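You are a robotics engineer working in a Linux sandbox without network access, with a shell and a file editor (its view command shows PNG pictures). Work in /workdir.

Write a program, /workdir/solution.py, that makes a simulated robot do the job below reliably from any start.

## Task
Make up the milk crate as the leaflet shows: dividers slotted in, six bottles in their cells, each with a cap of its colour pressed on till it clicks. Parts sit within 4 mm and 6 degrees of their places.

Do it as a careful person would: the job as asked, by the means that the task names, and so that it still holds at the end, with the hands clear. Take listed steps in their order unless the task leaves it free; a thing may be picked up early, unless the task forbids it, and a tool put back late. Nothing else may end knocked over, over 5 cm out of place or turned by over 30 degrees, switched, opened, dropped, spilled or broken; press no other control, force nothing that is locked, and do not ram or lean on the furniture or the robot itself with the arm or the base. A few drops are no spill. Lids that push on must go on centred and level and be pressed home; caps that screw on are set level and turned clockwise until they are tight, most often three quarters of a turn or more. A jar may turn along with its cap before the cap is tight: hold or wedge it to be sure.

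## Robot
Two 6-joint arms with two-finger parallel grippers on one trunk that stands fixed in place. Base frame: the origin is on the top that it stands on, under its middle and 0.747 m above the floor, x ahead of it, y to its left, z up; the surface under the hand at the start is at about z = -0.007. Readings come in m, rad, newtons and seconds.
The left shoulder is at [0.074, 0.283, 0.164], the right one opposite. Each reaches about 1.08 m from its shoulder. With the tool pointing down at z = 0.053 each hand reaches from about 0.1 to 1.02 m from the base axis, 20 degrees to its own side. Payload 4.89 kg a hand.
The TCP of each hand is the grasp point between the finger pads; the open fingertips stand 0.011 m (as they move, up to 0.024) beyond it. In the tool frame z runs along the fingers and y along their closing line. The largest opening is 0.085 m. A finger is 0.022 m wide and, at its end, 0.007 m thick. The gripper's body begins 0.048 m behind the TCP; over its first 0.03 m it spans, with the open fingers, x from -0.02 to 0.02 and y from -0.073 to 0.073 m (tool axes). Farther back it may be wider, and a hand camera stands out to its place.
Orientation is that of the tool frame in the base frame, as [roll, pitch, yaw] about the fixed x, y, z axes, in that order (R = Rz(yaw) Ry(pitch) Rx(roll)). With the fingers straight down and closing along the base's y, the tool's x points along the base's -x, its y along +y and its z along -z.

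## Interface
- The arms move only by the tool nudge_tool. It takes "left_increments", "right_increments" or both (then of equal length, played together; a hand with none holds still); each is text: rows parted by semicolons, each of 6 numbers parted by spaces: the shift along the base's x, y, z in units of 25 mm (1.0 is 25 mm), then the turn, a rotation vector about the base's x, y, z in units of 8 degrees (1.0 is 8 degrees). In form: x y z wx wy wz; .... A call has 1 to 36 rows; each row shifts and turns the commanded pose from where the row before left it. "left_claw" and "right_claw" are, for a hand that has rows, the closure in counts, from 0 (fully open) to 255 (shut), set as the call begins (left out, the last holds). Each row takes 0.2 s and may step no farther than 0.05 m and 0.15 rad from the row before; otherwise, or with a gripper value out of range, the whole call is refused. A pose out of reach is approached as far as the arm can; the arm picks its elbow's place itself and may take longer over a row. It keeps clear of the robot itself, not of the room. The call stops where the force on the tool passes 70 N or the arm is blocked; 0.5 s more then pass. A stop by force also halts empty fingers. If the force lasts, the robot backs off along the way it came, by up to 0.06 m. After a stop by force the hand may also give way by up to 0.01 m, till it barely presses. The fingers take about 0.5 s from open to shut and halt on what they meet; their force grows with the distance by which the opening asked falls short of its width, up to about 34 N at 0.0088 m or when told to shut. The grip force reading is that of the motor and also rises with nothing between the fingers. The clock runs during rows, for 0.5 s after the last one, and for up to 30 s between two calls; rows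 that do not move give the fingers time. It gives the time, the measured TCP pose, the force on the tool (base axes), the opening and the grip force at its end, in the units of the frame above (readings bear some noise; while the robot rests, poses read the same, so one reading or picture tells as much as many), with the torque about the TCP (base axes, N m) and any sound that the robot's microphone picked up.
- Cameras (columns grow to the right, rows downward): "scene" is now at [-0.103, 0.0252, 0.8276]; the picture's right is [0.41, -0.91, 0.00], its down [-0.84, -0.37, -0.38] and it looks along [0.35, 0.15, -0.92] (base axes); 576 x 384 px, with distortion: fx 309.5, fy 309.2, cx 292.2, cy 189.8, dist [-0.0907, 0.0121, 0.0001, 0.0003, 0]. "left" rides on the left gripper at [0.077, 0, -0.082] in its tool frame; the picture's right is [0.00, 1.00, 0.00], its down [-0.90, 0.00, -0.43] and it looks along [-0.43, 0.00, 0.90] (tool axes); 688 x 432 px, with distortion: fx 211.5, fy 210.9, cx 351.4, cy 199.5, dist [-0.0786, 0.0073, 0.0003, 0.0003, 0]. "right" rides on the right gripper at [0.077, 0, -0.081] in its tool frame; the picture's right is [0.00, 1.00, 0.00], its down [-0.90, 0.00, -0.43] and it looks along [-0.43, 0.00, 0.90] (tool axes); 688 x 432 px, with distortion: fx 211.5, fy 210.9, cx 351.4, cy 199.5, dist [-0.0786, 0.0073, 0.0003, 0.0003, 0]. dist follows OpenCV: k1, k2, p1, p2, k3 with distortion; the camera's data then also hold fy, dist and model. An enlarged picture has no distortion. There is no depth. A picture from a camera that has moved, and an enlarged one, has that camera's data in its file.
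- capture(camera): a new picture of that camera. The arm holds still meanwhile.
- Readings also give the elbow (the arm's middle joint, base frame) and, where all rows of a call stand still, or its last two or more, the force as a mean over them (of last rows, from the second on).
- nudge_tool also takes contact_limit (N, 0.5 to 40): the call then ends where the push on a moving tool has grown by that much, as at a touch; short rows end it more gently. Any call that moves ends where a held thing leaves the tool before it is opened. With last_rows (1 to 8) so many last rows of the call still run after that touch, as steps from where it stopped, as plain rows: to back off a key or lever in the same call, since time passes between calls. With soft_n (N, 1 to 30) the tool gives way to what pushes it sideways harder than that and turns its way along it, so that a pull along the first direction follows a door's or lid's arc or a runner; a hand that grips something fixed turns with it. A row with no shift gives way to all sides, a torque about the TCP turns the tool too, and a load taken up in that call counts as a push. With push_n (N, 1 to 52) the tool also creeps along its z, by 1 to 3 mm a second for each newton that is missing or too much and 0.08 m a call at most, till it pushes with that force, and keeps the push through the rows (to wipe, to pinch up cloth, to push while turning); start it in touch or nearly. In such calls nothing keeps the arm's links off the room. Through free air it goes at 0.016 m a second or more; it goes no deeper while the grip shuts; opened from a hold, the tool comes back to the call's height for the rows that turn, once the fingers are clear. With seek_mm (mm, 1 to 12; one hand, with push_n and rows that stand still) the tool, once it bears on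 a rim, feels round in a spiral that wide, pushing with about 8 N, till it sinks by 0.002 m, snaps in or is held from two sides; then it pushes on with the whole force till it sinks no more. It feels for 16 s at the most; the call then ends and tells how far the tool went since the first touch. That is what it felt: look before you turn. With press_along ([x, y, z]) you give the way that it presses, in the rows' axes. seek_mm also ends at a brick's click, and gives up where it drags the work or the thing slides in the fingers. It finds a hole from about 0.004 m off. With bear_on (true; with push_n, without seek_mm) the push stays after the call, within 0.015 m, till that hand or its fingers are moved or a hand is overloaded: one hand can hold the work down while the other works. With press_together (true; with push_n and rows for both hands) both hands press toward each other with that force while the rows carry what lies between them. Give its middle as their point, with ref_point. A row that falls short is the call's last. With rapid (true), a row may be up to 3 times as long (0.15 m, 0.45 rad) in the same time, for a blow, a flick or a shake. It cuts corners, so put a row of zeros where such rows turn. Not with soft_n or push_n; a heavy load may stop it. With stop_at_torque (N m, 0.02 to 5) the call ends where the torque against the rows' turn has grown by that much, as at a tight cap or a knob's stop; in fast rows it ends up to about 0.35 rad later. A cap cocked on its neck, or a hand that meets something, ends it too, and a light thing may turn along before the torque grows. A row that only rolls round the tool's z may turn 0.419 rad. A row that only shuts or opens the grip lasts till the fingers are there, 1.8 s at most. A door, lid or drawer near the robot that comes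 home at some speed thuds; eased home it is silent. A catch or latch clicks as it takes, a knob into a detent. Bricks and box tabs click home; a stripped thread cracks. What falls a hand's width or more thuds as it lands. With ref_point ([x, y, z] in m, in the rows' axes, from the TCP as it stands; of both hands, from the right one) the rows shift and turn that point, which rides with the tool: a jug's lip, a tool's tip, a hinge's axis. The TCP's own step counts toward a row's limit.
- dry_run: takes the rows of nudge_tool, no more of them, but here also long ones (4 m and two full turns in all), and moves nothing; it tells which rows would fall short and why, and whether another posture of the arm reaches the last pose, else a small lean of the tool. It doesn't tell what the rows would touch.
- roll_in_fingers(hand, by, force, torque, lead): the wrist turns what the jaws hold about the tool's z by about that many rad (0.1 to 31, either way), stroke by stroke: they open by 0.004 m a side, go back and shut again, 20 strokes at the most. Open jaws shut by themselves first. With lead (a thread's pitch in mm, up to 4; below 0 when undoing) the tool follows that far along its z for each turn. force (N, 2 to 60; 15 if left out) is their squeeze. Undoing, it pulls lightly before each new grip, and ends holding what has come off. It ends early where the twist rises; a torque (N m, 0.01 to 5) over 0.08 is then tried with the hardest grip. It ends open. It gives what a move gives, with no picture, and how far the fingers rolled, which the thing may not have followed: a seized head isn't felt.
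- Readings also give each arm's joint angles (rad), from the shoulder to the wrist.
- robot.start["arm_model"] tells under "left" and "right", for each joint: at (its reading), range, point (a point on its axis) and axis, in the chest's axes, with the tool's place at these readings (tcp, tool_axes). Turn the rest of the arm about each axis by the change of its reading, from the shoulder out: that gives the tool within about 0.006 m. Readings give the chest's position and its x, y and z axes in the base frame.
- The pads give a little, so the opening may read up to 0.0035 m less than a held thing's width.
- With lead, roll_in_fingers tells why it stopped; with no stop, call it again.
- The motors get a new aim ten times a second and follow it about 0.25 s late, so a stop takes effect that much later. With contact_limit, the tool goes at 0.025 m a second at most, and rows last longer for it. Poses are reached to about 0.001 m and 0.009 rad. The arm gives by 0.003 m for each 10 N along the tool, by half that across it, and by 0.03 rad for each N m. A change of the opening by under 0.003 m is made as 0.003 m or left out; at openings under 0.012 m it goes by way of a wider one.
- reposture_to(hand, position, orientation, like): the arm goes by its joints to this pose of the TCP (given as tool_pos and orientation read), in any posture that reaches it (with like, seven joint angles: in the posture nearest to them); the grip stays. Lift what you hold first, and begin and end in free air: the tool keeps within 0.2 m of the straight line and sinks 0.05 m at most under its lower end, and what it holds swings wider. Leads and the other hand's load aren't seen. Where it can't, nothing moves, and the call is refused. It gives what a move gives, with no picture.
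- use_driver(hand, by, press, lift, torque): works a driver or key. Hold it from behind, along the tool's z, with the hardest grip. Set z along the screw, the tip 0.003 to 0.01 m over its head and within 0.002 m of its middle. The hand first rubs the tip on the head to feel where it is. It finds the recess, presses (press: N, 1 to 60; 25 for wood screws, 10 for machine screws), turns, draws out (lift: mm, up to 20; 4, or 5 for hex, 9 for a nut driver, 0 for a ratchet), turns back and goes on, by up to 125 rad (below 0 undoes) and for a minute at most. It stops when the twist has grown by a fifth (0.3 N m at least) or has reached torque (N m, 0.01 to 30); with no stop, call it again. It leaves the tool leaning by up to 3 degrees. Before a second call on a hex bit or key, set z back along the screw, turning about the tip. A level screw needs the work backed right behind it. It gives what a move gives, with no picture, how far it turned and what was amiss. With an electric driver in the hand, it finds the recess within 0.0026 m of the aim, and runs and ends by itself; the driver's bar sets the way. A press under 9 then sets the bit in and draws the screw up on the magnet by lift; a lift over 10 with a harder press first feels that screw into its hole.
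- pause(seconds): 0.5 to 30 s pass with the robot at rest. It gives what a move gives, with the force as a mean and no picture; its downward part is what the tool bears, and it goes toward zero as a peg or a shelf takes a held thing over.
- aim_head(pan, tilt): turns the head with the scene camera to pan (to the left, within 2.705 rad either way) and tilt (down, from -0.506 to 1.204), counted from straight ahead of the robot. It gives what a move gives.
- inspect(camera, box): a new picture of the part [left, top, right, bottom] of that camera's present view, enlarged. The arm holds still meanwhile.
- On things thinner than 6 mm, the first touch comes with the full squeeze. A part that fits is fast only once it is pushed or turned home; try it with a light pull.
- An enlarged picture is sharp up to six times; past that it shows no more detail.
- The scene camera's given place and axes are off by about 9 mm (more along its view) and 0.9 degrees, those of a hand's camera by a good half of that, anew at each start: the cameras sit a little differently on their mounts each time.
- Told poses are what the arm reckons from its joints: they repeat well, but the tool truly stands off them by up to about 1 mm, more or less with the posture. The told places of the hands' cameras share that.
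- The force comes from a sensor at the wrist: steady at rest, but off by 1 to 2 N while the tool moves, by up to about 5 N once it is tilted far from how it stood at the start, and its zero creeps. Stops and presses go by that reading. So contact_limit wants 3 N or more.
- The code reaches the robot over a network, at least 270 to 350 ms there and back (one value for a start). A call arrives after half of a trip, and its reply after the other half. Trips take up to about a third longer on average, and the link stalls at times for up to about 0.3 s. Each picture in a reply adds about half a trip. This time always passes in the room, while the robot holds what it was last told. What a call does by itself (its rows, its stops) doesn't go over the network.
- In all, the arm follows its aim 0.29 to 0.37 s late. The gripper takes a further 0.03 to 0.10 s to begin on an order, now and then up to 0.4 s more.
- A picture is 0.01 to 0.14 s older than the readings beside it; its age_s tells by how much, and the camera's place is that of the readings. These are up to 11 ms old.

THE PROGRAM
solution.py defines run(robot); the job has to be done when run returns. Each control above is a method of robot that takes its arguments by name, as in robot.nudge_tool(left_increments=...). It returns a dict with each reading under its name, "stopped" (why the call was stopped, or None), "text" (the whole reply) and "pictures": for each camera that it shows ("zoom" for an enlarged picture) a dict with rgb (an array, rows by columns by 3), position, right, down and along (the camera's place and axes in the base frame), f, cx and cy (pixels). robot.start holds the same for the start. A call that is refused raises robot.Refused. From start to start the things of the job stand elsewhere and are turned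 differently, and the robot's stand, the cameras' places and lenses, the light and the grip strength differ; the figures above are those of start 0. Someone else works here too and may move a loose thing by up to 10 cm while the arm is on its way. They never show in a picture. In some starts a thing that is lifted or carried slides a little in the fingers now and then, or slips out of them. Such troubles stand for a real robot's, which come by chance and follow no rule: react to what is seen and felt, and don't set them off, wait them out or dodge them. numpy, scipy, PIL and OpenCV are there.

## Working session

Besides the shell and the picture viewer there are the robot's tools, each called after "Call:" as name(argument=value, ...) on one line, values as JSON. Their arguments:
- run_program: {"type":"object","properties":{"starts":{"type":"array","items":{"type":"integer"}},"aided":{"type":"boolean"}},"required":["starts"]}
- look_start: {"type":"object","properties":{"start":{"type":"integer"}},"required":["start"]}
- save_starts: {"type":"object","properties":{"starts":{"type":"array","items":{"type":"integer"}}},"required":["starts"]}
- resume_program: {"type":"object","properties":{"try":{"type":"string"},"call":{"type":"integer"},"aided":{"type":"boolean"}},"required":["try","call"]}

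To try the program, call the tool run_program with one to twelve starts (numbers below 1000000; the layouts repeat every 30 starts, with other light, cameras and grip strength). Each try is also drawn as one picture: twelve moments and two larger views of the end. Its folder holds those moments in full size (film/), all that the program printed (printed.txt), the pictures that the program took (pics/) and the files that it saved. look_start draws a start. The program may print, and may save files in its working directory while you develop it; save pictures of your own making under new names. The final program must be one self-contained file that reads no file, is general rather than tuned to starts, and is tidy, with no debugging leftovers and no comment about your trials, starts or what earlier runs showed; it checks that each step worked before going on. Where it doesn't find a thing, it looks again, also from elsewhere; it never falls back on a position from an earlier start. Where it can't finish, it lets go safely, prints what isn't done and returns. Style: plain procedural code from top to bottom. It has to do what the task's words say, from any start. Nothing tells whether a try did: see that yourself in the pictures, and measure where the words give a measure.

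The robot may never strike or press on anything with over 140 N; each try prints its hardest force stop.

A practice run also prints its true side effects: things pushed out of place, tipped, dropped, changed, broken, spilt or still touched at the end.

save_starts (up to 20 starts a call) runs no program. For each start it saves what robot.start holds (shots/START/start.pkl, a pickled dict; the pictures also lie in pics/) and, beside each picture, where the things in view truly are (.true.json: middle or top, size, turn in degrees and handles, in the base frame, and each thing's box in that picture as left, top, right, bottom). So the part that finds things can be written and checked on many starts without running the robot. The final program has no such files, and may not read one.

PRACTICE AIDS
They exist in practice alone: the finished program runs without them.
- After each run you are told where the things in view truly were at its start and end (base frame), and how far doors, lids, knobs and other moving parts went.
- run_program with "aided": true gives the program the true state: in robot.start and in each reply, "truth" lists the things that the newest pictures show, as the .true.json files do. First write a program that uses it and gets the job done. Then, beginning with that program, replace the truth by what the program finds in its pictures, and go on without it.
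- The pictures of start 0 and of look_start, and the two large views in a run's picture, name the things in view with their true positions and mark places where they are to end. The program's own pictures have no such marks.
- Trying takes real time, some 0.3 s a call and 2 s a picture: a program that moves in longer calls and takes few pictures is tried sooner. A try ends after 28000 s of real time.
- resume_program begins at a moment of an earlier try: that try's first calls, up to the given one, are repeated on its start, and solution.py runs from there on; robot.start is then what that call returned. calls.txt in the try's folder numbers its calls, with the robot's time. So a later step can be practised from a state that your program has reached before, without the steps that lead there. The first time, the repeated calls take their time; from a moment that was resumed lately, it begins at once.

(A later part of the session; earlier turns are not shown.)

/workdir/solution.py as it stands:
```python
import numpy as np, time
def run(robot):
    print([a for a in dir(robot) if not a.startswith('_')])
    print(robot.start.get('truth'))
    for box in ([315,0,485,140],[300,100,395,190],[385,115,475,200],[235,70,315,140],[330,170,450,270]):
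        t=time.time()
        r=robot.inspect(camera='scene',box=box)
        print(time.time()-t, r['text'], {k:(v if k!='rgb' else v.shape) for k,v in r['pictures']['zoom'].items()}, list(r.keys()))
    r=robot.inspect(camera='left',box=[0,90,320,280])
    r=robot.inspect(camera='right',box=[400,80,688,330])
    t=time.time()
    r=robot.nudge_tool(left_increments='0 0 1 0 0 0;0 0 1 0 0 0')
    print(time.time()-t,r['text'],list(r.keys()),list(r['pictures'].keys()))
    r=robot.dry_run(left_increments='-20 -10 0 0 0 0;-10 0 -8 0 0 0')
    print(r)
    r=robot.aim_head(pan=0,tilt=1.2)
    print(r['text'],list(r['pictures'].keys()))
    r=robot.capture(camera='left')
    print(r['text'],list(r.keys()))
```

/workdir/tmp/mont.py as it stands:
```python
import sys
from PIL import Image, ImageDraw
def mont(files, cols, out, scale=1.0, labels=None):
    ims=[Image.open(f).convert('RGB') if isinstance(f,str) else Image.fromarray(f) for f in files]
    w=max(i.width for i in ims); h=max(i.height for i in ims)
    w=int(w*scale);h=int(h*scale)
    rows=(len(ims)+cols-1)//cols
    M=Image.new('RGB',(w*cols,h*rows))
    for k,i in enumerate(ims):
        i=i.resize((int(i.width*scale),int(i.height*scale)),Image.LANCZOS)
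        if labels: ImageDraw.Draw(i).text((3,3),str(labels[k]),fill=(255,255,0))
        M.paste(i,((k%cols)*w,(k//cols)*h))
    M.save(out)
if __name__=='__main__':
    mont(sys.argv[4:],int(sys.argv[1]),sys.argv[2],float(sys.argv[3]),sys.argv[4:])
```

View /workdir/tmp/m1.png

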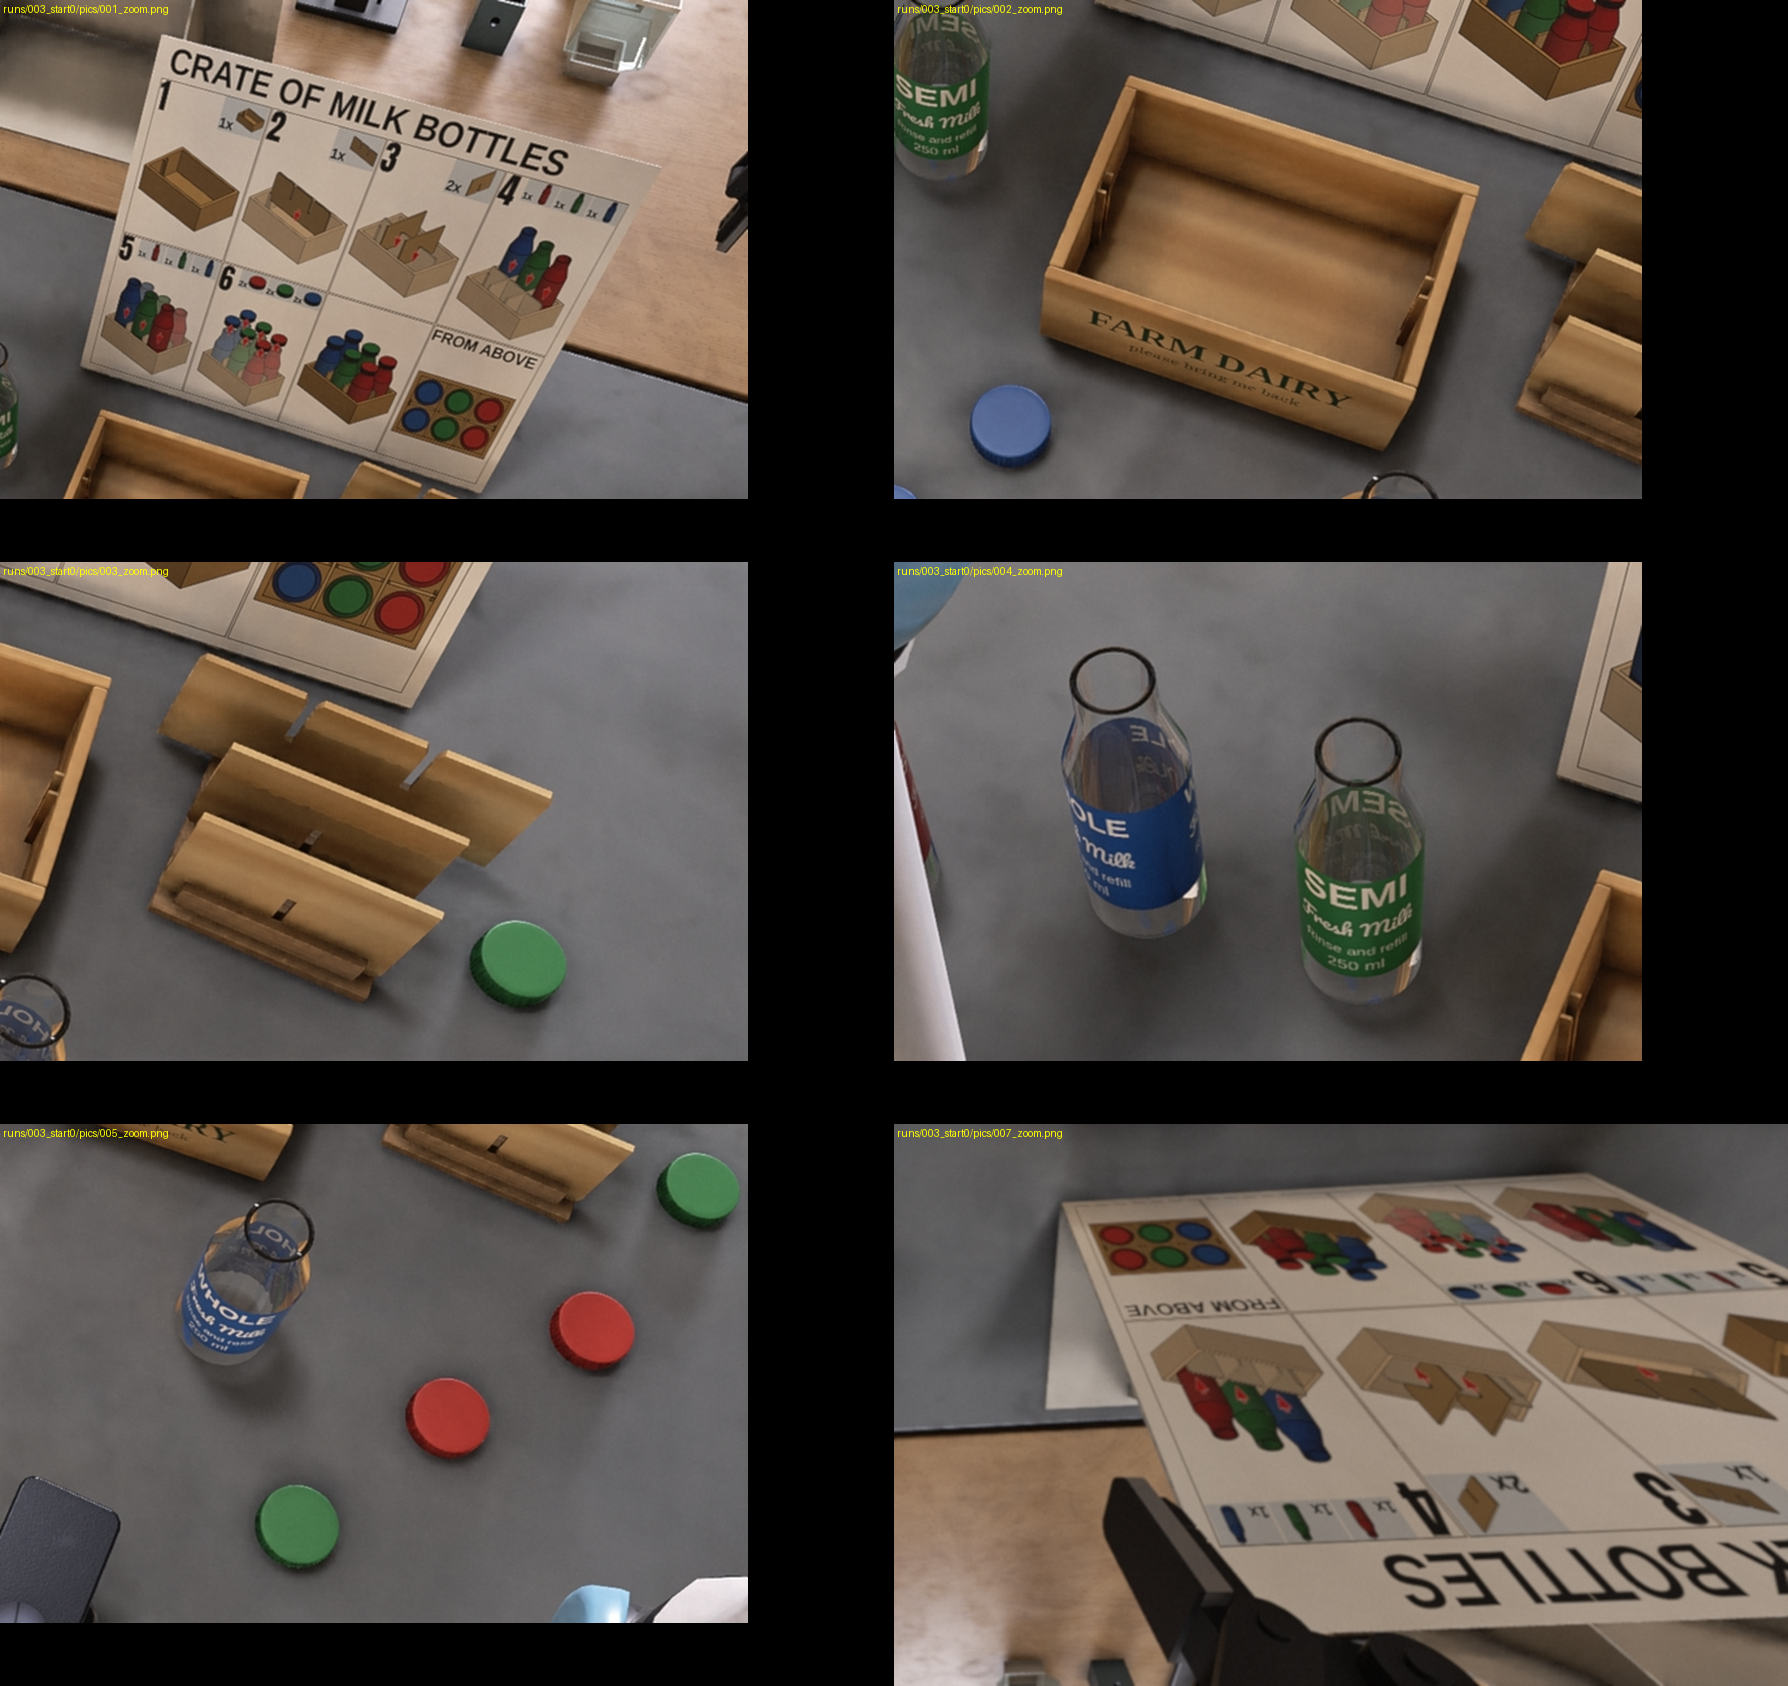

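View /workdir/runs/003_start0/film.png

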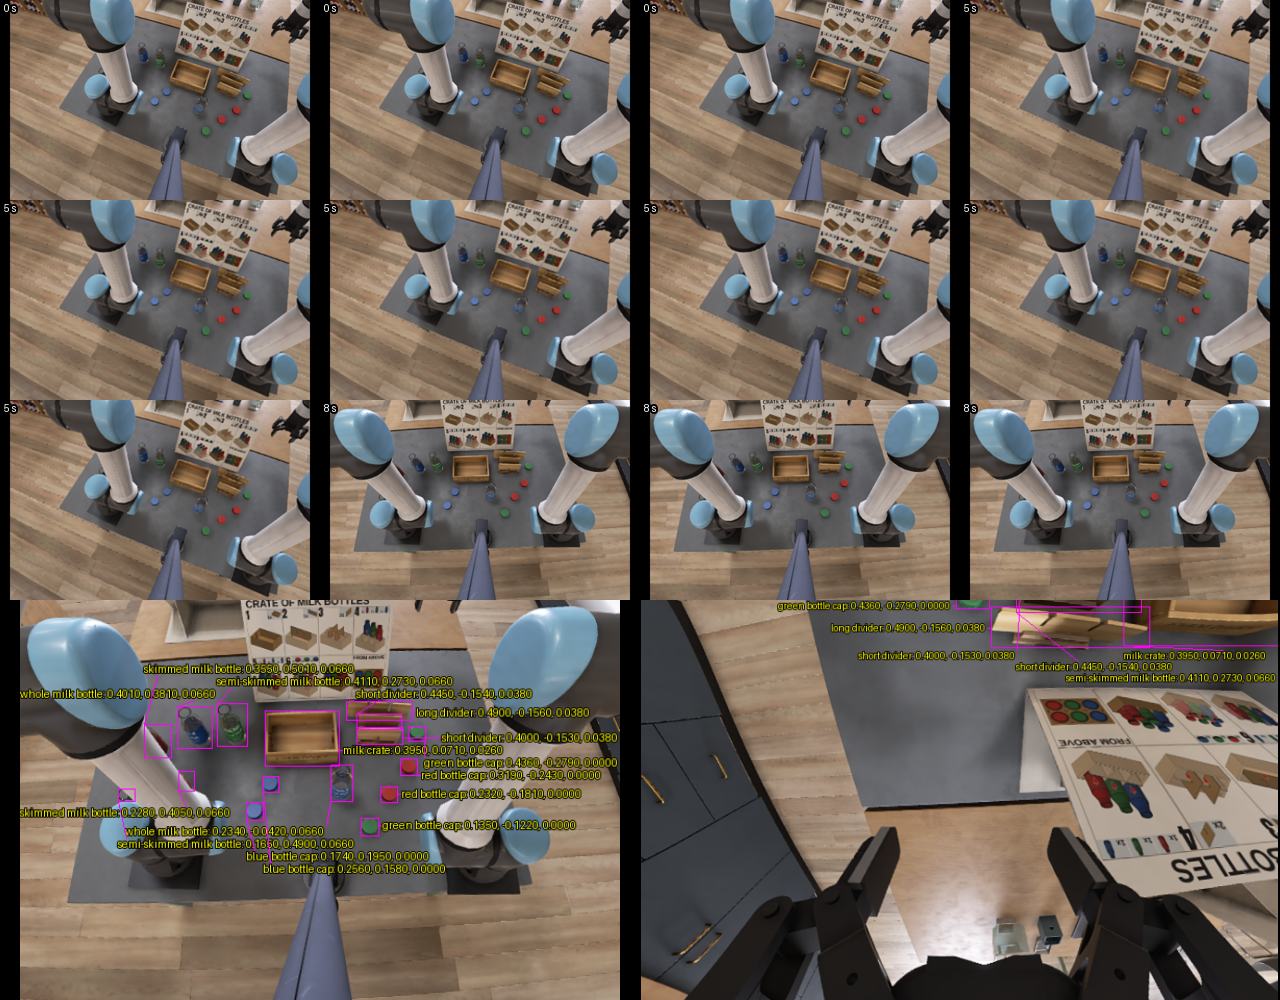

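```bash
cd /workdir; python3 - <<'E'
import json,glob,os,pickle
import numpy as np
np.set_printoptions(precision=3,suppress=True,linewidth=200)
for s in range(30):
    if not os.path.exists(f'shots/{s}/start.pkl'): continue
    st=pickle.load(open(f'shots/{s}/start.pkl','rb'))
    print(s,np.delete(st['left_joint angles'],2),st['left_orientation'][1:],np.delete(st['right_joint angles'],2),st['right_orientation'][1:],st['chest position'][2])
from scipy.spatial.transform import Rotation as Ro
for s in [0,1,2,3,12]:
    st=pickle.load(open(f'shots/{s}/start.pkl','rb'))
    for h in ['left','right']:
        p=st['pictures'][h]; R=Ro.from_euler('xyz',st[h+'_orientation']).as_matrix()
        print(s,h,R.T@(p['position']-st[h+'_tool_pos'])*1000,R.T@p['right'],R.T@p['along'],p['f'],p['fy'],p['cx'],p['cy'],p['dist'],p['rgb'].shape)
    p=st['pictures']['scene'];print(p['position'],p['f'],p['cx'],p['cy'],p['rgb'].shape,st['head pan, tilt'])
E
```

```text
0 [-0.098  0.117  1.461  1.578  1.571 -0.098] [0.0, 3.141] [0.007 0.255 1.473 1.728 1.571 0.007] [0.0, 3.141] 0.1639
1 [0.161 0.009 1.765 1.773 1.571 0.161] [0.0, 3.142] [0.166 0.    1.663 1.665 1.571 0.168] [0.0, -3.141] 0.1639
2 [0.007 0.257 1.484 1.74  1.571 0.007] [0.0, -3.141] [-0.365  0.026  1.749  1.777  1.571 -0.363] [0.0, 3.14] 0.1641
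3 [0.056 0.133 1.621 1.756 1.571 0.056] [0.002, 3.142] [0.058 0.014 1.696 1.712 1.571 0.058] [0.002, -3.142] 0.1639
4 [-0.363 -0.147  1.827  1.681  1.571 -0.363] [0.0, -3.142] [0.541 0.178 1.524 1.703 1.571 0.541] [0.0, 3.142] 0.1641
5 [0.038 0.279 1.401 1.682 1.571 0.038] [0.0, 3.14] [0.164 0.01  1.751 1.763 1.571 0.166] [0.002, 3.14] 0.1641
6 [0.597 0.251 1.484 1.735 1.571 0.599] [0.0, -3.14] [-0.646 -0.075  1.782  1.707  1.571 -0.646] [0.0, -3.141] 0.1639
7 [0.375 0.222 1.361 1.583 1.571 0.375] [0.0, 3.142] [0.007 0.253 1.473 1.726 1.571 0.005] [0.0, 3.141] 0.164
8 [0.393 0.244 1.433 1.677 1.571 0.393] [0.0, -3.142] [0.005 0.255 1.473 1.728 1.571 0.003] [0.0, -3.138] 0.164
9 [0.363 0.208 1.407 1.616 1.571 0.363] [0.0, -3.142] [0.007 0.255 1.473 1.728 1.571 0.007] [0.0, -3.141] 0.1639
10 [-0.18   0.159  1.655  1.813  1.571 -0.18 ] [0.002, 3.141] [0.007 0.255 1.473 1.728 1.571 0.007] [0.0, -3.142] 0.1641
11 [0.099 0.173 1.405 1.578 1.571 0.099] [0.0, 3.142] [-0.005  0.253  1.389  1.641  1.571 -0.007] [0.0, -3.14] 0.1639
12 [ 0.    -0.499  2.4    1.901  1.571  0.   ] [0.0, -3.141] [ 0.    -0.501  2.4    1.899  1.571  0.003] [0.0, 3.138] 0.1641
13 [0.311 0.171 1.623 1.796 1.571 0.311] [0.0, 3.141] [-0.052  0.04   1.616  1.656  1.571 -0.052] [0.002, 3.142] 0.1638
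14 [ 0.229 -0.454  2.232  1.778  1.571  0.229] [0.0, 3.14] [0.007 0.255 1.473 1.728 1.571 0.007] [0.0, 3.141] 0.1639
15 [ 0.    -0.499  2.4    1.899  1.571  0.   ] [0.0, -3.141] [ 0.    -0.499  2.4    1.901  1.571  0.   ] [0.0, 3.141] 0.164
16 [0.586 0.471 1.087 1.559 1.571 0.586] [0.0, 3.141] [-1.272 -0.161  1.705  1.545  1.571 -1.272] [0.0, -3.142] 0.1641
17 [ 0.124 -0.031  1.768  1.735  1.569  0.126] [-0.002, -3.14] [0.007 0.257 1.471 1.728 1.571 0.007] [0.0, -3.14] 0.164
19 [0.298 0.136 1.426 1.56  1.569 0.298] [0.0, -3.14] [-0.084 -0.003  1.696  1.691  1.574 -0.082] [0.0, 3.14] 0.1639
20 [0.272 0.106 1.494 1.6   1.571 0.272] [0.0, 3.141] [-0.159 -0.002  1.693  1.693  1.571 -0.161] [0.0, 3.142] 0.1638
21 [-0.089 -0.056  1.862  1.806  1.571 -0.091] [0.0, 3.14] [0.007 0.255 1.473 1.728 1.571 0.005] [0.0, -3.141] 0.1642
22 [-0.216  0.056  1.677  1.731  1.571 -0.216] [-0.002, -3.141] [0.398 0.264 1.489 1.752 1.569 0.4  ] [0.0, 3.14] 0.1639
23 [0.25  0.101 1.665 1.766 1.571 0.25 ] [0.0, -3.141] [ 0.068 -0.099  1.71   1.609  1.571  0.068] [-0.002, -3.141] 0.164
24 [ 0.086 -0.649  2.213  1.564  1.571  0.086] [0.0, -3.142] [0.007 0.255 1.473 1.728 1.571 0.007] [0.0, -3.142] 0.1639
25 [0.733 0.161 1.529 1.689 1.571 0.733] [0.0, 3.141] [-0.522 -0.199  1.775  1.576  1.571 -0.52 ] [0.0, -3.141] 0.164
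26 [0.25  0.098 1.651 1.749 1.571 0.25 ] [0.001, 3.141] [-0.267  0.162  1.511  1.676  1.571 -0.267] [0.002, 3.142] 0.1642
27 [0.349 0.443 1.283 1.726 1.571 0.349] [0.0, -3.141] [0.007 0.255 1.473 1.728 1.571 0.007] [0.0, -3.142] 0.1642
29 [0.686 0.347 1.257 1.602 1.569 0.686] [0.0, -3.141] [-0.641 -0.368  1.881  1.513  1.571 -0.641] [0.0, 3.141] 0.164
0 left [ 76.3    -0.212 -81.7  ] [0.001 1.    0.   ] [-0.431  0.     0.902] 211.5 210.9 351.4 199.5 [-0.079  0.007  0.     0.     0.   ] (432, 688, 3)
0 right [ 76.7    -0.096 -82.7  ] [0.002 1.    0.   ] [-0.431  0.001  0.902] 211.5 210.9 351.4 199.5 [-0.079  0.007  0.     0.     0.   ] (432, 688, 3)
[-0.103  0.025  0.828] 309.5 292.2 189.8 (384, 576, 3) [0.417, 1.178]
1 left [ 76.4    -0.118 -82.2  ] [-0.002  1.    -0.001] [-0.43   0.     0.903] 211.5 210.9 351.4 199.5 [-0.079  0.007  0.     0.     0.   ] (432, 688, 3)
1 right [ 76.6     0.195 -82.9  ] [-0.003  1.    -0.   ] [-0.431 -0.001  0.902] 211.5 210.9 351.4 199.5 [-0.079  0.007  0.     0.     0.   ] (432, 688, 3)
[-0.097  0.001  0.828] 323.4 292.2 189.8 (384, 576, 3) [0.017, 1.169]
2 left [ 76.2    -0.006 -81.8  ] [-0.  1.  0.] [-0.431 -0.     0.902] 211.5 210.9 351.4 199.5 [-0.079  0.007  0.     0.     0.   ] (432, 688, 3)
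2 right [ 76.301   0.329 -82.8  ] [ 0.001  1.    -0.001] [-0.432  0.001  0.902] 211.5 210.9 351.4 199.5 [-0.079  0.007  0.     0.     0.   ] (432, 688, 3)
[-0.101  0.001  0.825] 322.9 292.2 189.8 (384, 576, 3) [0.017, 1.216]
3 left [ 76.336  -0.402 -81.953] [-0.     1.     0.001] [-0.43  -0.001  0.903] 211.5 210.9 351.4 199.5 [-0.079  0.007  0.     0.     0.   ] (432, 688, 3)
3 right [ 76.634   0.118 -82.853] [0.002 1.    0.002] [-0.43  -0.001  0.903] 211.5 210.9 351.4 199.5 [-0.079  0.007  0.     0.     0.   ] (432, 688, 3)
[-0.09   0.003  0.833] 271.6 292.2 189.8 (384, 576, 3) [0.049, 1.093]
12 left [ 76.2    -0.203 -81.9  ] [-0.001  1.     0.   ] [-0.429 -0.001  0.904] 211.5 210.9 351.4 199.5 [-0.079  0.007  0.     0.     0.   ] (432, 688, 3)
12 right [ 76.5    -0.224 -83.   ] [-0.     1.    -0.001] [-0.429  0.001  0.903] 211.5 210.9 351.4 199.5 [-0.079  0.007  0.     0.     0.   ] (432, 688, 3)
[-0.092  0.01   0.833] 318.5 292.2 189.8 (384, 576, 3) [0.152, 1.101]
```

```bash
mkdir -p /workdir/dev; cd /workdir; cat > dev/x_base.py <<'E'
import numpy as np, time, json, pickle, os
from scipy.spatial.transform import Rotation as Rot
np.set_printoptions(precision=4,suppress=True,linewidth=200)
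S={}
def pose(h):
    return np.array(S['r'][h+'_tool_pos']), Rot.from_euler('xyz',S['r'][h+'_orientation']).as_matrix()
def down(yaw,tilt=0.0):
    # yaw: heading of the tool's x (camera side); tilt>0 swings the fingers toward +x of the tool
    x=np.array([np.cos(yaw),np.sin(yaw),0]); z=np.array([0,0,-1.]); y=np.cross(z,x)
    R=np.stack([x,y,z],1)
    return R@Rot.from_rotvec([0,tilt,0]).as_matrix()
def rows(h,rr,claw=None,**kw):
    a={h+'_increments':';'.join(' '.join('%.5f'%v for v in np.r_[np.array(r[:3])/0.025,np.array(r[3:])/np.radians(8)]) for r in rr)}
    if claw is not None: a[h+'_claw']=claw
    S['r']=S['robot'].nudge_tool(**a,**kw)
    if S['r']['stopped']: print('STOPPED',S['r']['stopped'])
    extra={k:v for k,v in S['r'].items() if not k.startswith(('left_','right_','chest','head','left joints','right joints')) and k not in('text','t','truth','pictures','stopped')}
    if extra: print('EXTRA',extra)
    return S['r']
def go(h,p,R=None,step=0.04,claw=None,**kw):
    p0,R0=pose(h)
    if R is None: R=R0
    d=np.array(p)-p0; w=Rot.from_matrix(R@R0.T).as_rotvec()
    n=int(max(1,np.ceil(np.linalg.norm(d)/step),np.ceil(np.linalg.norm(w)/0.14)))
    rr=[np.r_[d,w]/n]*n
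    for i in range(0,n,36):
        r=rows(h,rr[i:i+36],claw,**kw)
        if r['stopped']: break
    p1,R1=pose(h)
    print('go',h,np.array(p),'err mm',(p1-p)*1000,'rot',Rot.from_matrix(R1@R.T).as_rotvec(),'F',r[h+'_force'],'gap',r[h+'_finger_gap'],r[h+'_gripper_force'],'t',r['t'])
    return r
def proj(pic,P):
    d=np.array(P)-pic['position']; x=d@pic['right']/(d@pic['along']); y=d@pic['down']/(d@pic['along'])
    k=pic.get('dist',np.zeros(5)); r2=x*x+y*y; g=1+k[0]*r2+k[1]*r2*r2
    return np.array([pic['f']*x*g+pic['cx'],pic.get('fy',pic['f'])*y*g+pic['cy']])
def cap(h): return S['robot'].capture(camera=h)['pictures'][h]
def zoom(h,pic,P,k):
    u=proj(pic,P); H,W=pic['rgb'].shape[:2]
    b=[u[0]-W/2/k,u[1]-H/2/k,u[0]+W/2/k,u[1]+H/2/k]
    try:
        return S['robot'].inspect(camera=h,box=[int(v) for v in b])['pictures']['zoom']
    except S['robot'].Refused as e: print('refused',e,b)
E
cat > dev/x1.py <<'E'
def run(robot):
    S['robot']=robot; S['r']=robot.start
    print(os.getcwd())
    go('left',[0.45,0.55,0.42],down(np.pi))
    go('right',[0.45,-0.28,0.36],down(np.pi))
    go('right',[0.40,0.07,0.30],down(np.pi,0.44))
    p=cap('right'); zoom('right',p,[0.395,0.071,0.05],3)
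    go('right',[0.39,0.071,0.16],down(np.pi+0.07,0.0))
    p=cap('right'); zoom('right',p,[0.395,0.071,0.05],2); zoom('right',p,[0.402,-0.02,0.05],6)
    for i in range(3): 
        rows('right',[np.zeros(6)]); print(pose('right')[0],S['r']['right_orientation'])
    for d in [0.0003]*4+[-0.0003]*6+[0.001]*2:
        rows('right',[[d,d,d,0,0,0]]); print(d,pose('right')[0],S['r']['right_orientation'])
    for d in [0.002]*4+[-0.002]*6:
        rows('right',[[0,0,0,d,d,d]]); print(d,pose('right')[0],S['r']['right_orientation'])
    go('right',[0.44,-0.154,0.16],down(np.pi))
    p=cap('right'); zoom('right',p,[0.445,-0.154,0.04],2)
    go('right',[0.44,-0.27,0.12],down(-np.pi/2))
    p=cap('right'); zoom('right',p,[0.445,-0.2,0.03],3)
    go('right',[0.35,-0.15,0.30],down(-np.pi/2))
    go('right',[0.3,-0.1,0.30],down(0,-0.5))
    p=cap('right')
    go('left',[0.45,0.27,0.32],down(np.pi/2,-0.9))
    p=cap('left'); zoom('left',p,[0.3,-0.1,0.38],2.5)
    go('right',[0.35,-0.1,0.30],down(0,0))
    p=cap('left'); zoom('left',p,[0.38,-0.1,0.40],2.5)
    go('right',[0.35,-0.1,0.30],down(np.pi/2,0))
    p=cap('left'); zoom('left',p,[0.35,-0.1,0.40],2.5)
    print(S['r']['text'])
    go('left',[0.45,0.27,0.35],down(np.pi/2,0))
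    go('left',[0.25,0.15,0.35],down(np.pi/2,0))
    go('left',[0.05,0.15,0.35],down(np.pi/2,0))
    p=cap('left'); cap('scene')
    print(S['r']['text'])
E
cat dev/x_base.py dev/x1.py > solution.py
```

```text
(no output)
```

Call:
run_program(starts=[0], aided=true)

```text
start 0: the program ran to its end; ended at 77 s after 57 calls; force stops 0; side effects: none; picture: runs/004_start0/film.png
truly, at the start (base frame, m): milk crate middle [0.395, 0.071, 0.026], turned -86.0 degrees; long divider middle [0.49, -0.156, 0.038], turned -92.0 degrees; short divider middle [0.4, -0.153, 0.038], turned -92.0 degrees; short divider middle [0.445, -0.154, 0.038], turned -92.0 degrees; whole milk bottle middle [0.401, 0.381, 0.066], turned -32.0 degrees; whole milk bottle middle [0.234, -0.042, 0.066], turned -14.0 degrees; semi-skimmed milk bottle middle [0.411, 0.273, 0.066], turned -160.0 degrees; semi-skimmed milk bottle middle [0.165, 0.49, 0.066], turned 68.0 degrees; skimmed milk bottle middle [0.355, 0.501, 0.066], turned 163.0 degrees; blue bottle cap middle [0.174, 0.195, 0.0], turned -27.0 degrees; blue bottle cap middle [0.256, 0.158, 0.0], turned -173.0 degrees; green bottle cap middle [0.436, -0.279, 0.0], turned -30.0 degrees; green bottle cap middle [0.135, -0.122, 0.0], turned 75.0 degrees; red bottle cap middle [0.232, -0.181, 0.0], turned -94.0 degrees; red bottle cap middle [0.319, -0.243, 0.0], turned 157.0 degrees; divider rack middle [0.445, -0.154, 0.005], turned -92.0 degrees
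truly, at the end (base frame, m): milk crate middle [0.395, 0.071, 0.026], turned -86.0 degrees; long divider middle [0.49, -0.156, 0.038], turned -92.0 degrees; short divider middle [0.4, -0.153, 0.038], turned -92.0 degrees; short divider middle [0.445, -0.154, 0.038], turned -92.0 degrees; whole milk bottle middle [0.401, 0.381, 0.066], turned -32.0 degrees; whole milk bottle middle [0.234, -0.042, 0.066], turned -14.0 degrees; semi-skimmed milk bottle middle [0.411, 0.273, 0.066], turned -160.0 degrees; semi-skimmed milk bottle middle [0.165, 0.49, 0.066], turned 68.0 degrees; skimmed milk bottle middle [0.355, 0.501, 0.066], turned 163.0 degrees; skimmed milk bottle middle [0.228, 0.405, 0.066], turned 131.0 degrees; blue bottle cap middle [0.174, 0.195, 0.0], turned -27.0 degrees; blue bottle cap middle [0.256, 0.158, 0.0], turned -173.0 degrees; green bottle cap middle [0.436, -0.279, 0.0], turned -30.0 degrees; green bottle cap middle [0.135, -0.122, 0.0], turned 75.0 degrees; red bottle cap middle [0.232, -0.181, 0.0], turned -94.0 degrees; red bottle cap middle [0.319, -0.243, 0.0], turned 157.0 degrees
err mm [0.4 0.2 0.9] rot [-0.0016  0.003   0.    ] F [-0.7, -0.5, -0.2] gap 0.0851 0.0 t 64.2
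EXTRA {'right hand out of reach, approached as far as the arm can': 'row 4 (row 4: joint 6 at its end (1 is at the shoulder); short by 0.002 m and 0.07 rad)'}
go right [ 0.35 -0.1   0.3 ] err mm [-0.6  2.5 -0.1] rot [-0.0038 -0.0021 -1.1228] F [-0.6, -0.6, -0.6] gap 0.0851 0.1 t 67.2
t: 67.2
left_tool_pos: [0.4507, 0.2711, 0.3202]
left_orientation: [3.138, 0.901, 1.569]
left_force: [0.5, 0.2, -0.6]
left_torque: [-0.03, -0.01, -0.07]
left_finger_gap: 0.0851
left_gripper_force: 0.0
left_joint angles: [-0.452, -0.253, 0.0, 1.969, 1.215, 0.789, -2.234]
left_elbow: [-0.0329, 0.3669, 0.5749]
right_tool_pos: [0.3494, -0.0975, 0.2999]
right_orientation: [3.138, 0.002, 0.448]
right_force: [-0.6, -0.6, -0.6]
right_torque: [0.07, -0.08, -0.01]
right_finger_gap: 0.0851
right_gripper_force: 0.1
right_joint angles: [0.527, -0.183, 0.0, 1.855, 1.67, 1.574, -3.065]
right_elbow: [-0.0101, -0.4531, 0.582]
right hand out of reach, approached as far as the arm can: row 4 (row 4: joint 6 at its end (1 is at the shoulder); short by 0.002 m and 0.07 rad)
right joints allow a turn about the tool's z of: [6.109, 0.0]
chest position: [-0.0001, -0.0, 0.1639]
chest axes: [[1.0, 0.0, 0.0], [0.0, 1.0, 0.0], [0.0, 0.0, 1.0]]
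head pan, tilt: [0.417, 1.178]
go left [0.45 0.27 0.35] err mm [ 0.2 -0.5  0.2] rot [-0.      0.0036  0.0022] F [-0.1, -0.1, -0.5] gap 0.0851 0.2 t 70.8
go left [0.25 0.15 0.35] err mm [-1.   0.1 -0.4] rot [0.003  0.0026 0.0012] F [0.0, 0.3, 0.2] gap 0.0851 0.0 t 73.2
go left [0.05 0.15 0.35] err mm [0.9 0.6 0. ] rot [ 0.003  -0.0016  0.0022] F [0.3, 0.4, 0.3] gap 0.0851 0.2 t 75.2
t: 75.2
left_tool_pos: [0.0509, 0.1506, 0.35]
left_orientation: [3.14, -0.003, 1.573]
left_force: [0.3, 0.4, 0.3]
left_torque: [-0.06, 0.06, 0.01]
left_finger_gap: 0.0851
left_gripper_force: 0.2
left_joint angles: [1.087, -0.623, 0.0, 1.979, 1.354, 1.574, -0.482]
left_elbow: [-0.0611, 0.6359, 0.5089]
right_tool_pos: [0.3494, -0.0975, 0.2999]
right_orientation: [3.138, 0.002, 0.447]
right_force: [-0.3, -0.1, -0.5]
right_torque: [0.01, -0.05, 0.0]
right_finger_gap: 0.0851
right_gripper_force: 0.1
right_joint angles: [0.527, -0.183, 0.0, 1.855, 1.67, 1.574, -3.063]
right_elbow: [-0.0101, -0.4531, 0.582]
left joints allow a turn about the tool's z of: [2.443, -3.491]
chest position: [-0.0001, -0.0, 0.1639]
chest axes: [[1.0, 0.0, 0.0], [0.0, 1.0, 0.0], [0.0, 0.0, 1.0]]
head pan, tilt: [0.417, 1.178]
```

```bash
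cd /workdir; d=$(ls -d runs/* | tail -1); cat $d/printed.txt | head -60; ls $d/pics/*.png
```

```text
/workdir/runs/004_start0
go left [0.45 0.55 0.42] err mm [-1.3  0.2 -0.2] rot [-0.0036 -0.003   0.0004] F [0.5, 0.4, -0.1] gap 0.0851 0.1 t 2.3
go right [ 0.45 -0.28  0.36] err mm [-0.5  0.  -0.6] rot [ 0.0006 -0.002  -0.0006] F [0.0, -0.6, -0.3] gap 0.0851 0.0 t 4.7
go right [0.4  0.07 0.3 ] err mm [-0.4  0.3  0.3] rot [-0.0033 -0.002   0.0031] F [0.3, -0.5, -0.4] gap 0.0851 0.1 t 7.6
go right [0.39  0.071 0.16 ] err mm [ 0.6 -0.9  0.6] rot [ 0.0014  0.0031 -0.0014] F [-0.1, -0.3, 0.5] gap 0.0851 0.0 t 10.7
[0.3907 0.0701 0.1606] [3.138, -0.002, -3.073]
[0.3907 0.0701 0.1606] [3.138, -0.002, -3.073]
[0.3907 0.0701 0.1606] [3.138, -0.002, -3.073]
0.0003 [0.3912 0.0715 0.1606] [3.138, -0.002, -3.073]
0.0003 [0.3912 0.0712 0.1605] [3.138, -0.002, -3.073]
0.0003 [0.3912 0.0712 0.1605] [3.138, -0.002, -3.073]
0.0003 [0.392  0.0717 0.1605] [3.138, -0.002, -3.073]
-0.0003 [0.392  0.0717 0.1605] [3.138, -0.002, -3.073]
-0.0003 [0.3911 0.0712 0.1606] [3.138, -0.002, -3.073]
-0.0003 [0.3911 0.0712 0.1606] [3.138, -0.002, -3.073]
-0.0003 [0.3904 0.0707 0.1597] [3.138, -0.002, -3.073]
-0.0003 [0.3905 0.0707 0.1597] [3.138, -0.002, -3.073]
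-0.0003 [0.39   0.0697 0.1595] [3.138, -0.002, -3.073]
0.001 [0.391  0.0712 0.1604] [3.138, -0.003, -3.073]
0.001 [0.392  0.0719 0.1612] [3.138, -0.002, -3.073]
0.002 [0.392  0.0719 0.1612] [3.138, -0.002, -3.073]
0.002 [0.3919 0.0723 0.1612] [3.131, -0.005, -3.067]
0.002 [0.3917 0.0725 0.1609] [3.133, -0.005, -3.067]
0.002 [0.3917 0.0725 0.1609] [3.133, -0.005, -3.067]
-0.002 [0.3917 0.0725 0.1609] [3.133, -0.005, -3.067]
-0.002 [0.3917 0.0725 0.1609] [3.133, -0.005, -3.067]
-0.002 [0.3917 0.0725 0.1609] [3.133, -0.005, -3.067]
-0.002 [0.3918 0.0721 0.1609] [3.14, -0.002, -3.073]
-0.002 [0.3918 0.0717 0.1614] [3.138, -0.002, -3.073]
-0.002 [0.3918 0.0717 0.1614] [3.138, -0.002, -3.073]
go right [ 0.44  -0.154  0.16 ] err mm [-0.2  0.3  0.5] rot [-0.0036 -0.002  -0.0016] F [-0.8, -0.5, 0.2] gap 0.0851 0.2 t 45.5
go right [ 0.44 -0.27  0.12] err mm [-0.1  0.3 -0.5] rot [ 0.001  -0.0056 -0.0022] F [-0.3, 0.2, -0.2] gap 0.0851 0.1 t 50.0
go right [ 0.35 -0.15  0.3 ] err mm [-0.4  0.   0. ] rot [ 0.002  -0.0004  0.0048] F [0.0, -0.5, -0.1] gap 0.0851 0.0 t 53.4
go right [ 0.3 -0.1  0.3] err mm [ 0.7  0.2 -0.1] rot [-0.0049 -0.001   0.0047] F [1.4, -0.6, -0.8] gap 0.0851 0.0 t 56.8
go left [0.45 0.27 0.32] err mm [0.8 0.9 0.5] rot [ 0.001  -0.0035 -0.0024] F [0.6, 0.2, -0.5] gap 0.0851 0.1 t 61.0
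go right [ 0.35 -0.1   0.3 ] err mm [0.4 0.2 0.9] rot [-0.0016  0.003   0.    ] F [-0.7, -0.5, -0.2] gap 0.0851 0.0 t 64.2
EXTRA {'right hand out of reach, approached as far as the arm can': 'row 4 (row 4: joint 6 at its end (1 is at the shoulder); short by 0.002 m and 0.07 rad)'}
go right [ 0.35 -0.1   0.3 ] err mm [-0.6  2.5 -0.1] rot [-0.0038 -0.0021 -1.1228] F [-0.6, -0.6, -0.6] gap 0.0851 0.1 t 67.2
t: 67.2
left_tool_pos: [0.4507, 0.2711, 0.3202]
left_orientation: [3.138, 0.901, 1.569]
left_force: [0.5, 0.2, -0.6]
left_torque: [-0.03, -0.01, -0.07]
left_finger_gap: 0.0851
left_gripper_force: 0.0
left_joint angles: [-0.452, -0.253, 0.0, 1.969, 1.215, 0.789, -2.234]
left_elbow: [-0.0329, 0.3669, 0.5749]
right_tool_pos: [0.3494, -0.0975, 0.2999]
right_orientation: [3.138, 0.002, 0.448]
right_force: [-0.6, -0.6, -0.6]
right_torque: [0.07, -0.08, -0.01]
right_finger_gap: 0.0851
right_gripper_force: 0.1
right_joint angles: [0.527, -0.183, 0.0, 1.855, 1.67, 1.574, -3.065]
right_elbow: [-0.0101, -0.4531, 0.582]
right hand out of reach, approached as far as the arm can: row 4 (row 4: joint 6 at its end (1 is at the shoulder); short by 0.002 m and 0.07 rad)
right joints allow a turn about the tool's z of: [6.109, 0.0]
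chest position: [-0.0001, -0.0, 0.1639]
chest axes: [[1.0, 0.0, 0.0], [0.0, 1.0, 0.0], [0.0, 0.0, 1.0]]
head pan, tilt: [0.417, 1.178]
runs/004_start0/pics/000_left.png
runs/004_start0/pics/000_right.png
runs/004_start0/pics/000_scene.png
runs/004_start0/pics/005_right.png
runs/004_start0/pics/006_zoom.png
runs/004_start0/pics/008_right.png
runs/004_start0/pics/009_zoom.png
runs/004_start0/pics/010_zoom.png
runs/004_start0/pics/043_right.png
runs/004_start0/pics/044_zoom.png
runs/004_start0/pics/047_right.png
runs/004_start0/pics/048_zoom.png
runs/004_start0/pics/052_right.png
runs/004_start0/pics/054_left.png
runs/004_start0/pics/055_zoom.png
runs/004_start0/pics/058_left.png
runs/004_start0/pics/059_zoom.png
runs/004_start0/pics/062_left.png
runs/004_start0/pics/063_zoom.png
runs/004_start0/pics/068_left.png
runs/004_start0/pics/069_scene.png
```

```bash
cd /workdir; P=runs/004_start0/pics; python3 tmp/mont.py 2 tmp/m1.png 1.1 $P/005_right.png $P/006_zoom.png $P/008_right.png $P/010_zoom.png $P/044_zoom.png $P/048_zoom.png;  python3 tmp/mont.py 2 tmp/m2.png 1.1 $P/052_right.png $P/054_left.png $P/055_zoom.png $P/059_zoom.png $P/068_left.png $P/069_scene.png
```

```text
(no output)
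```

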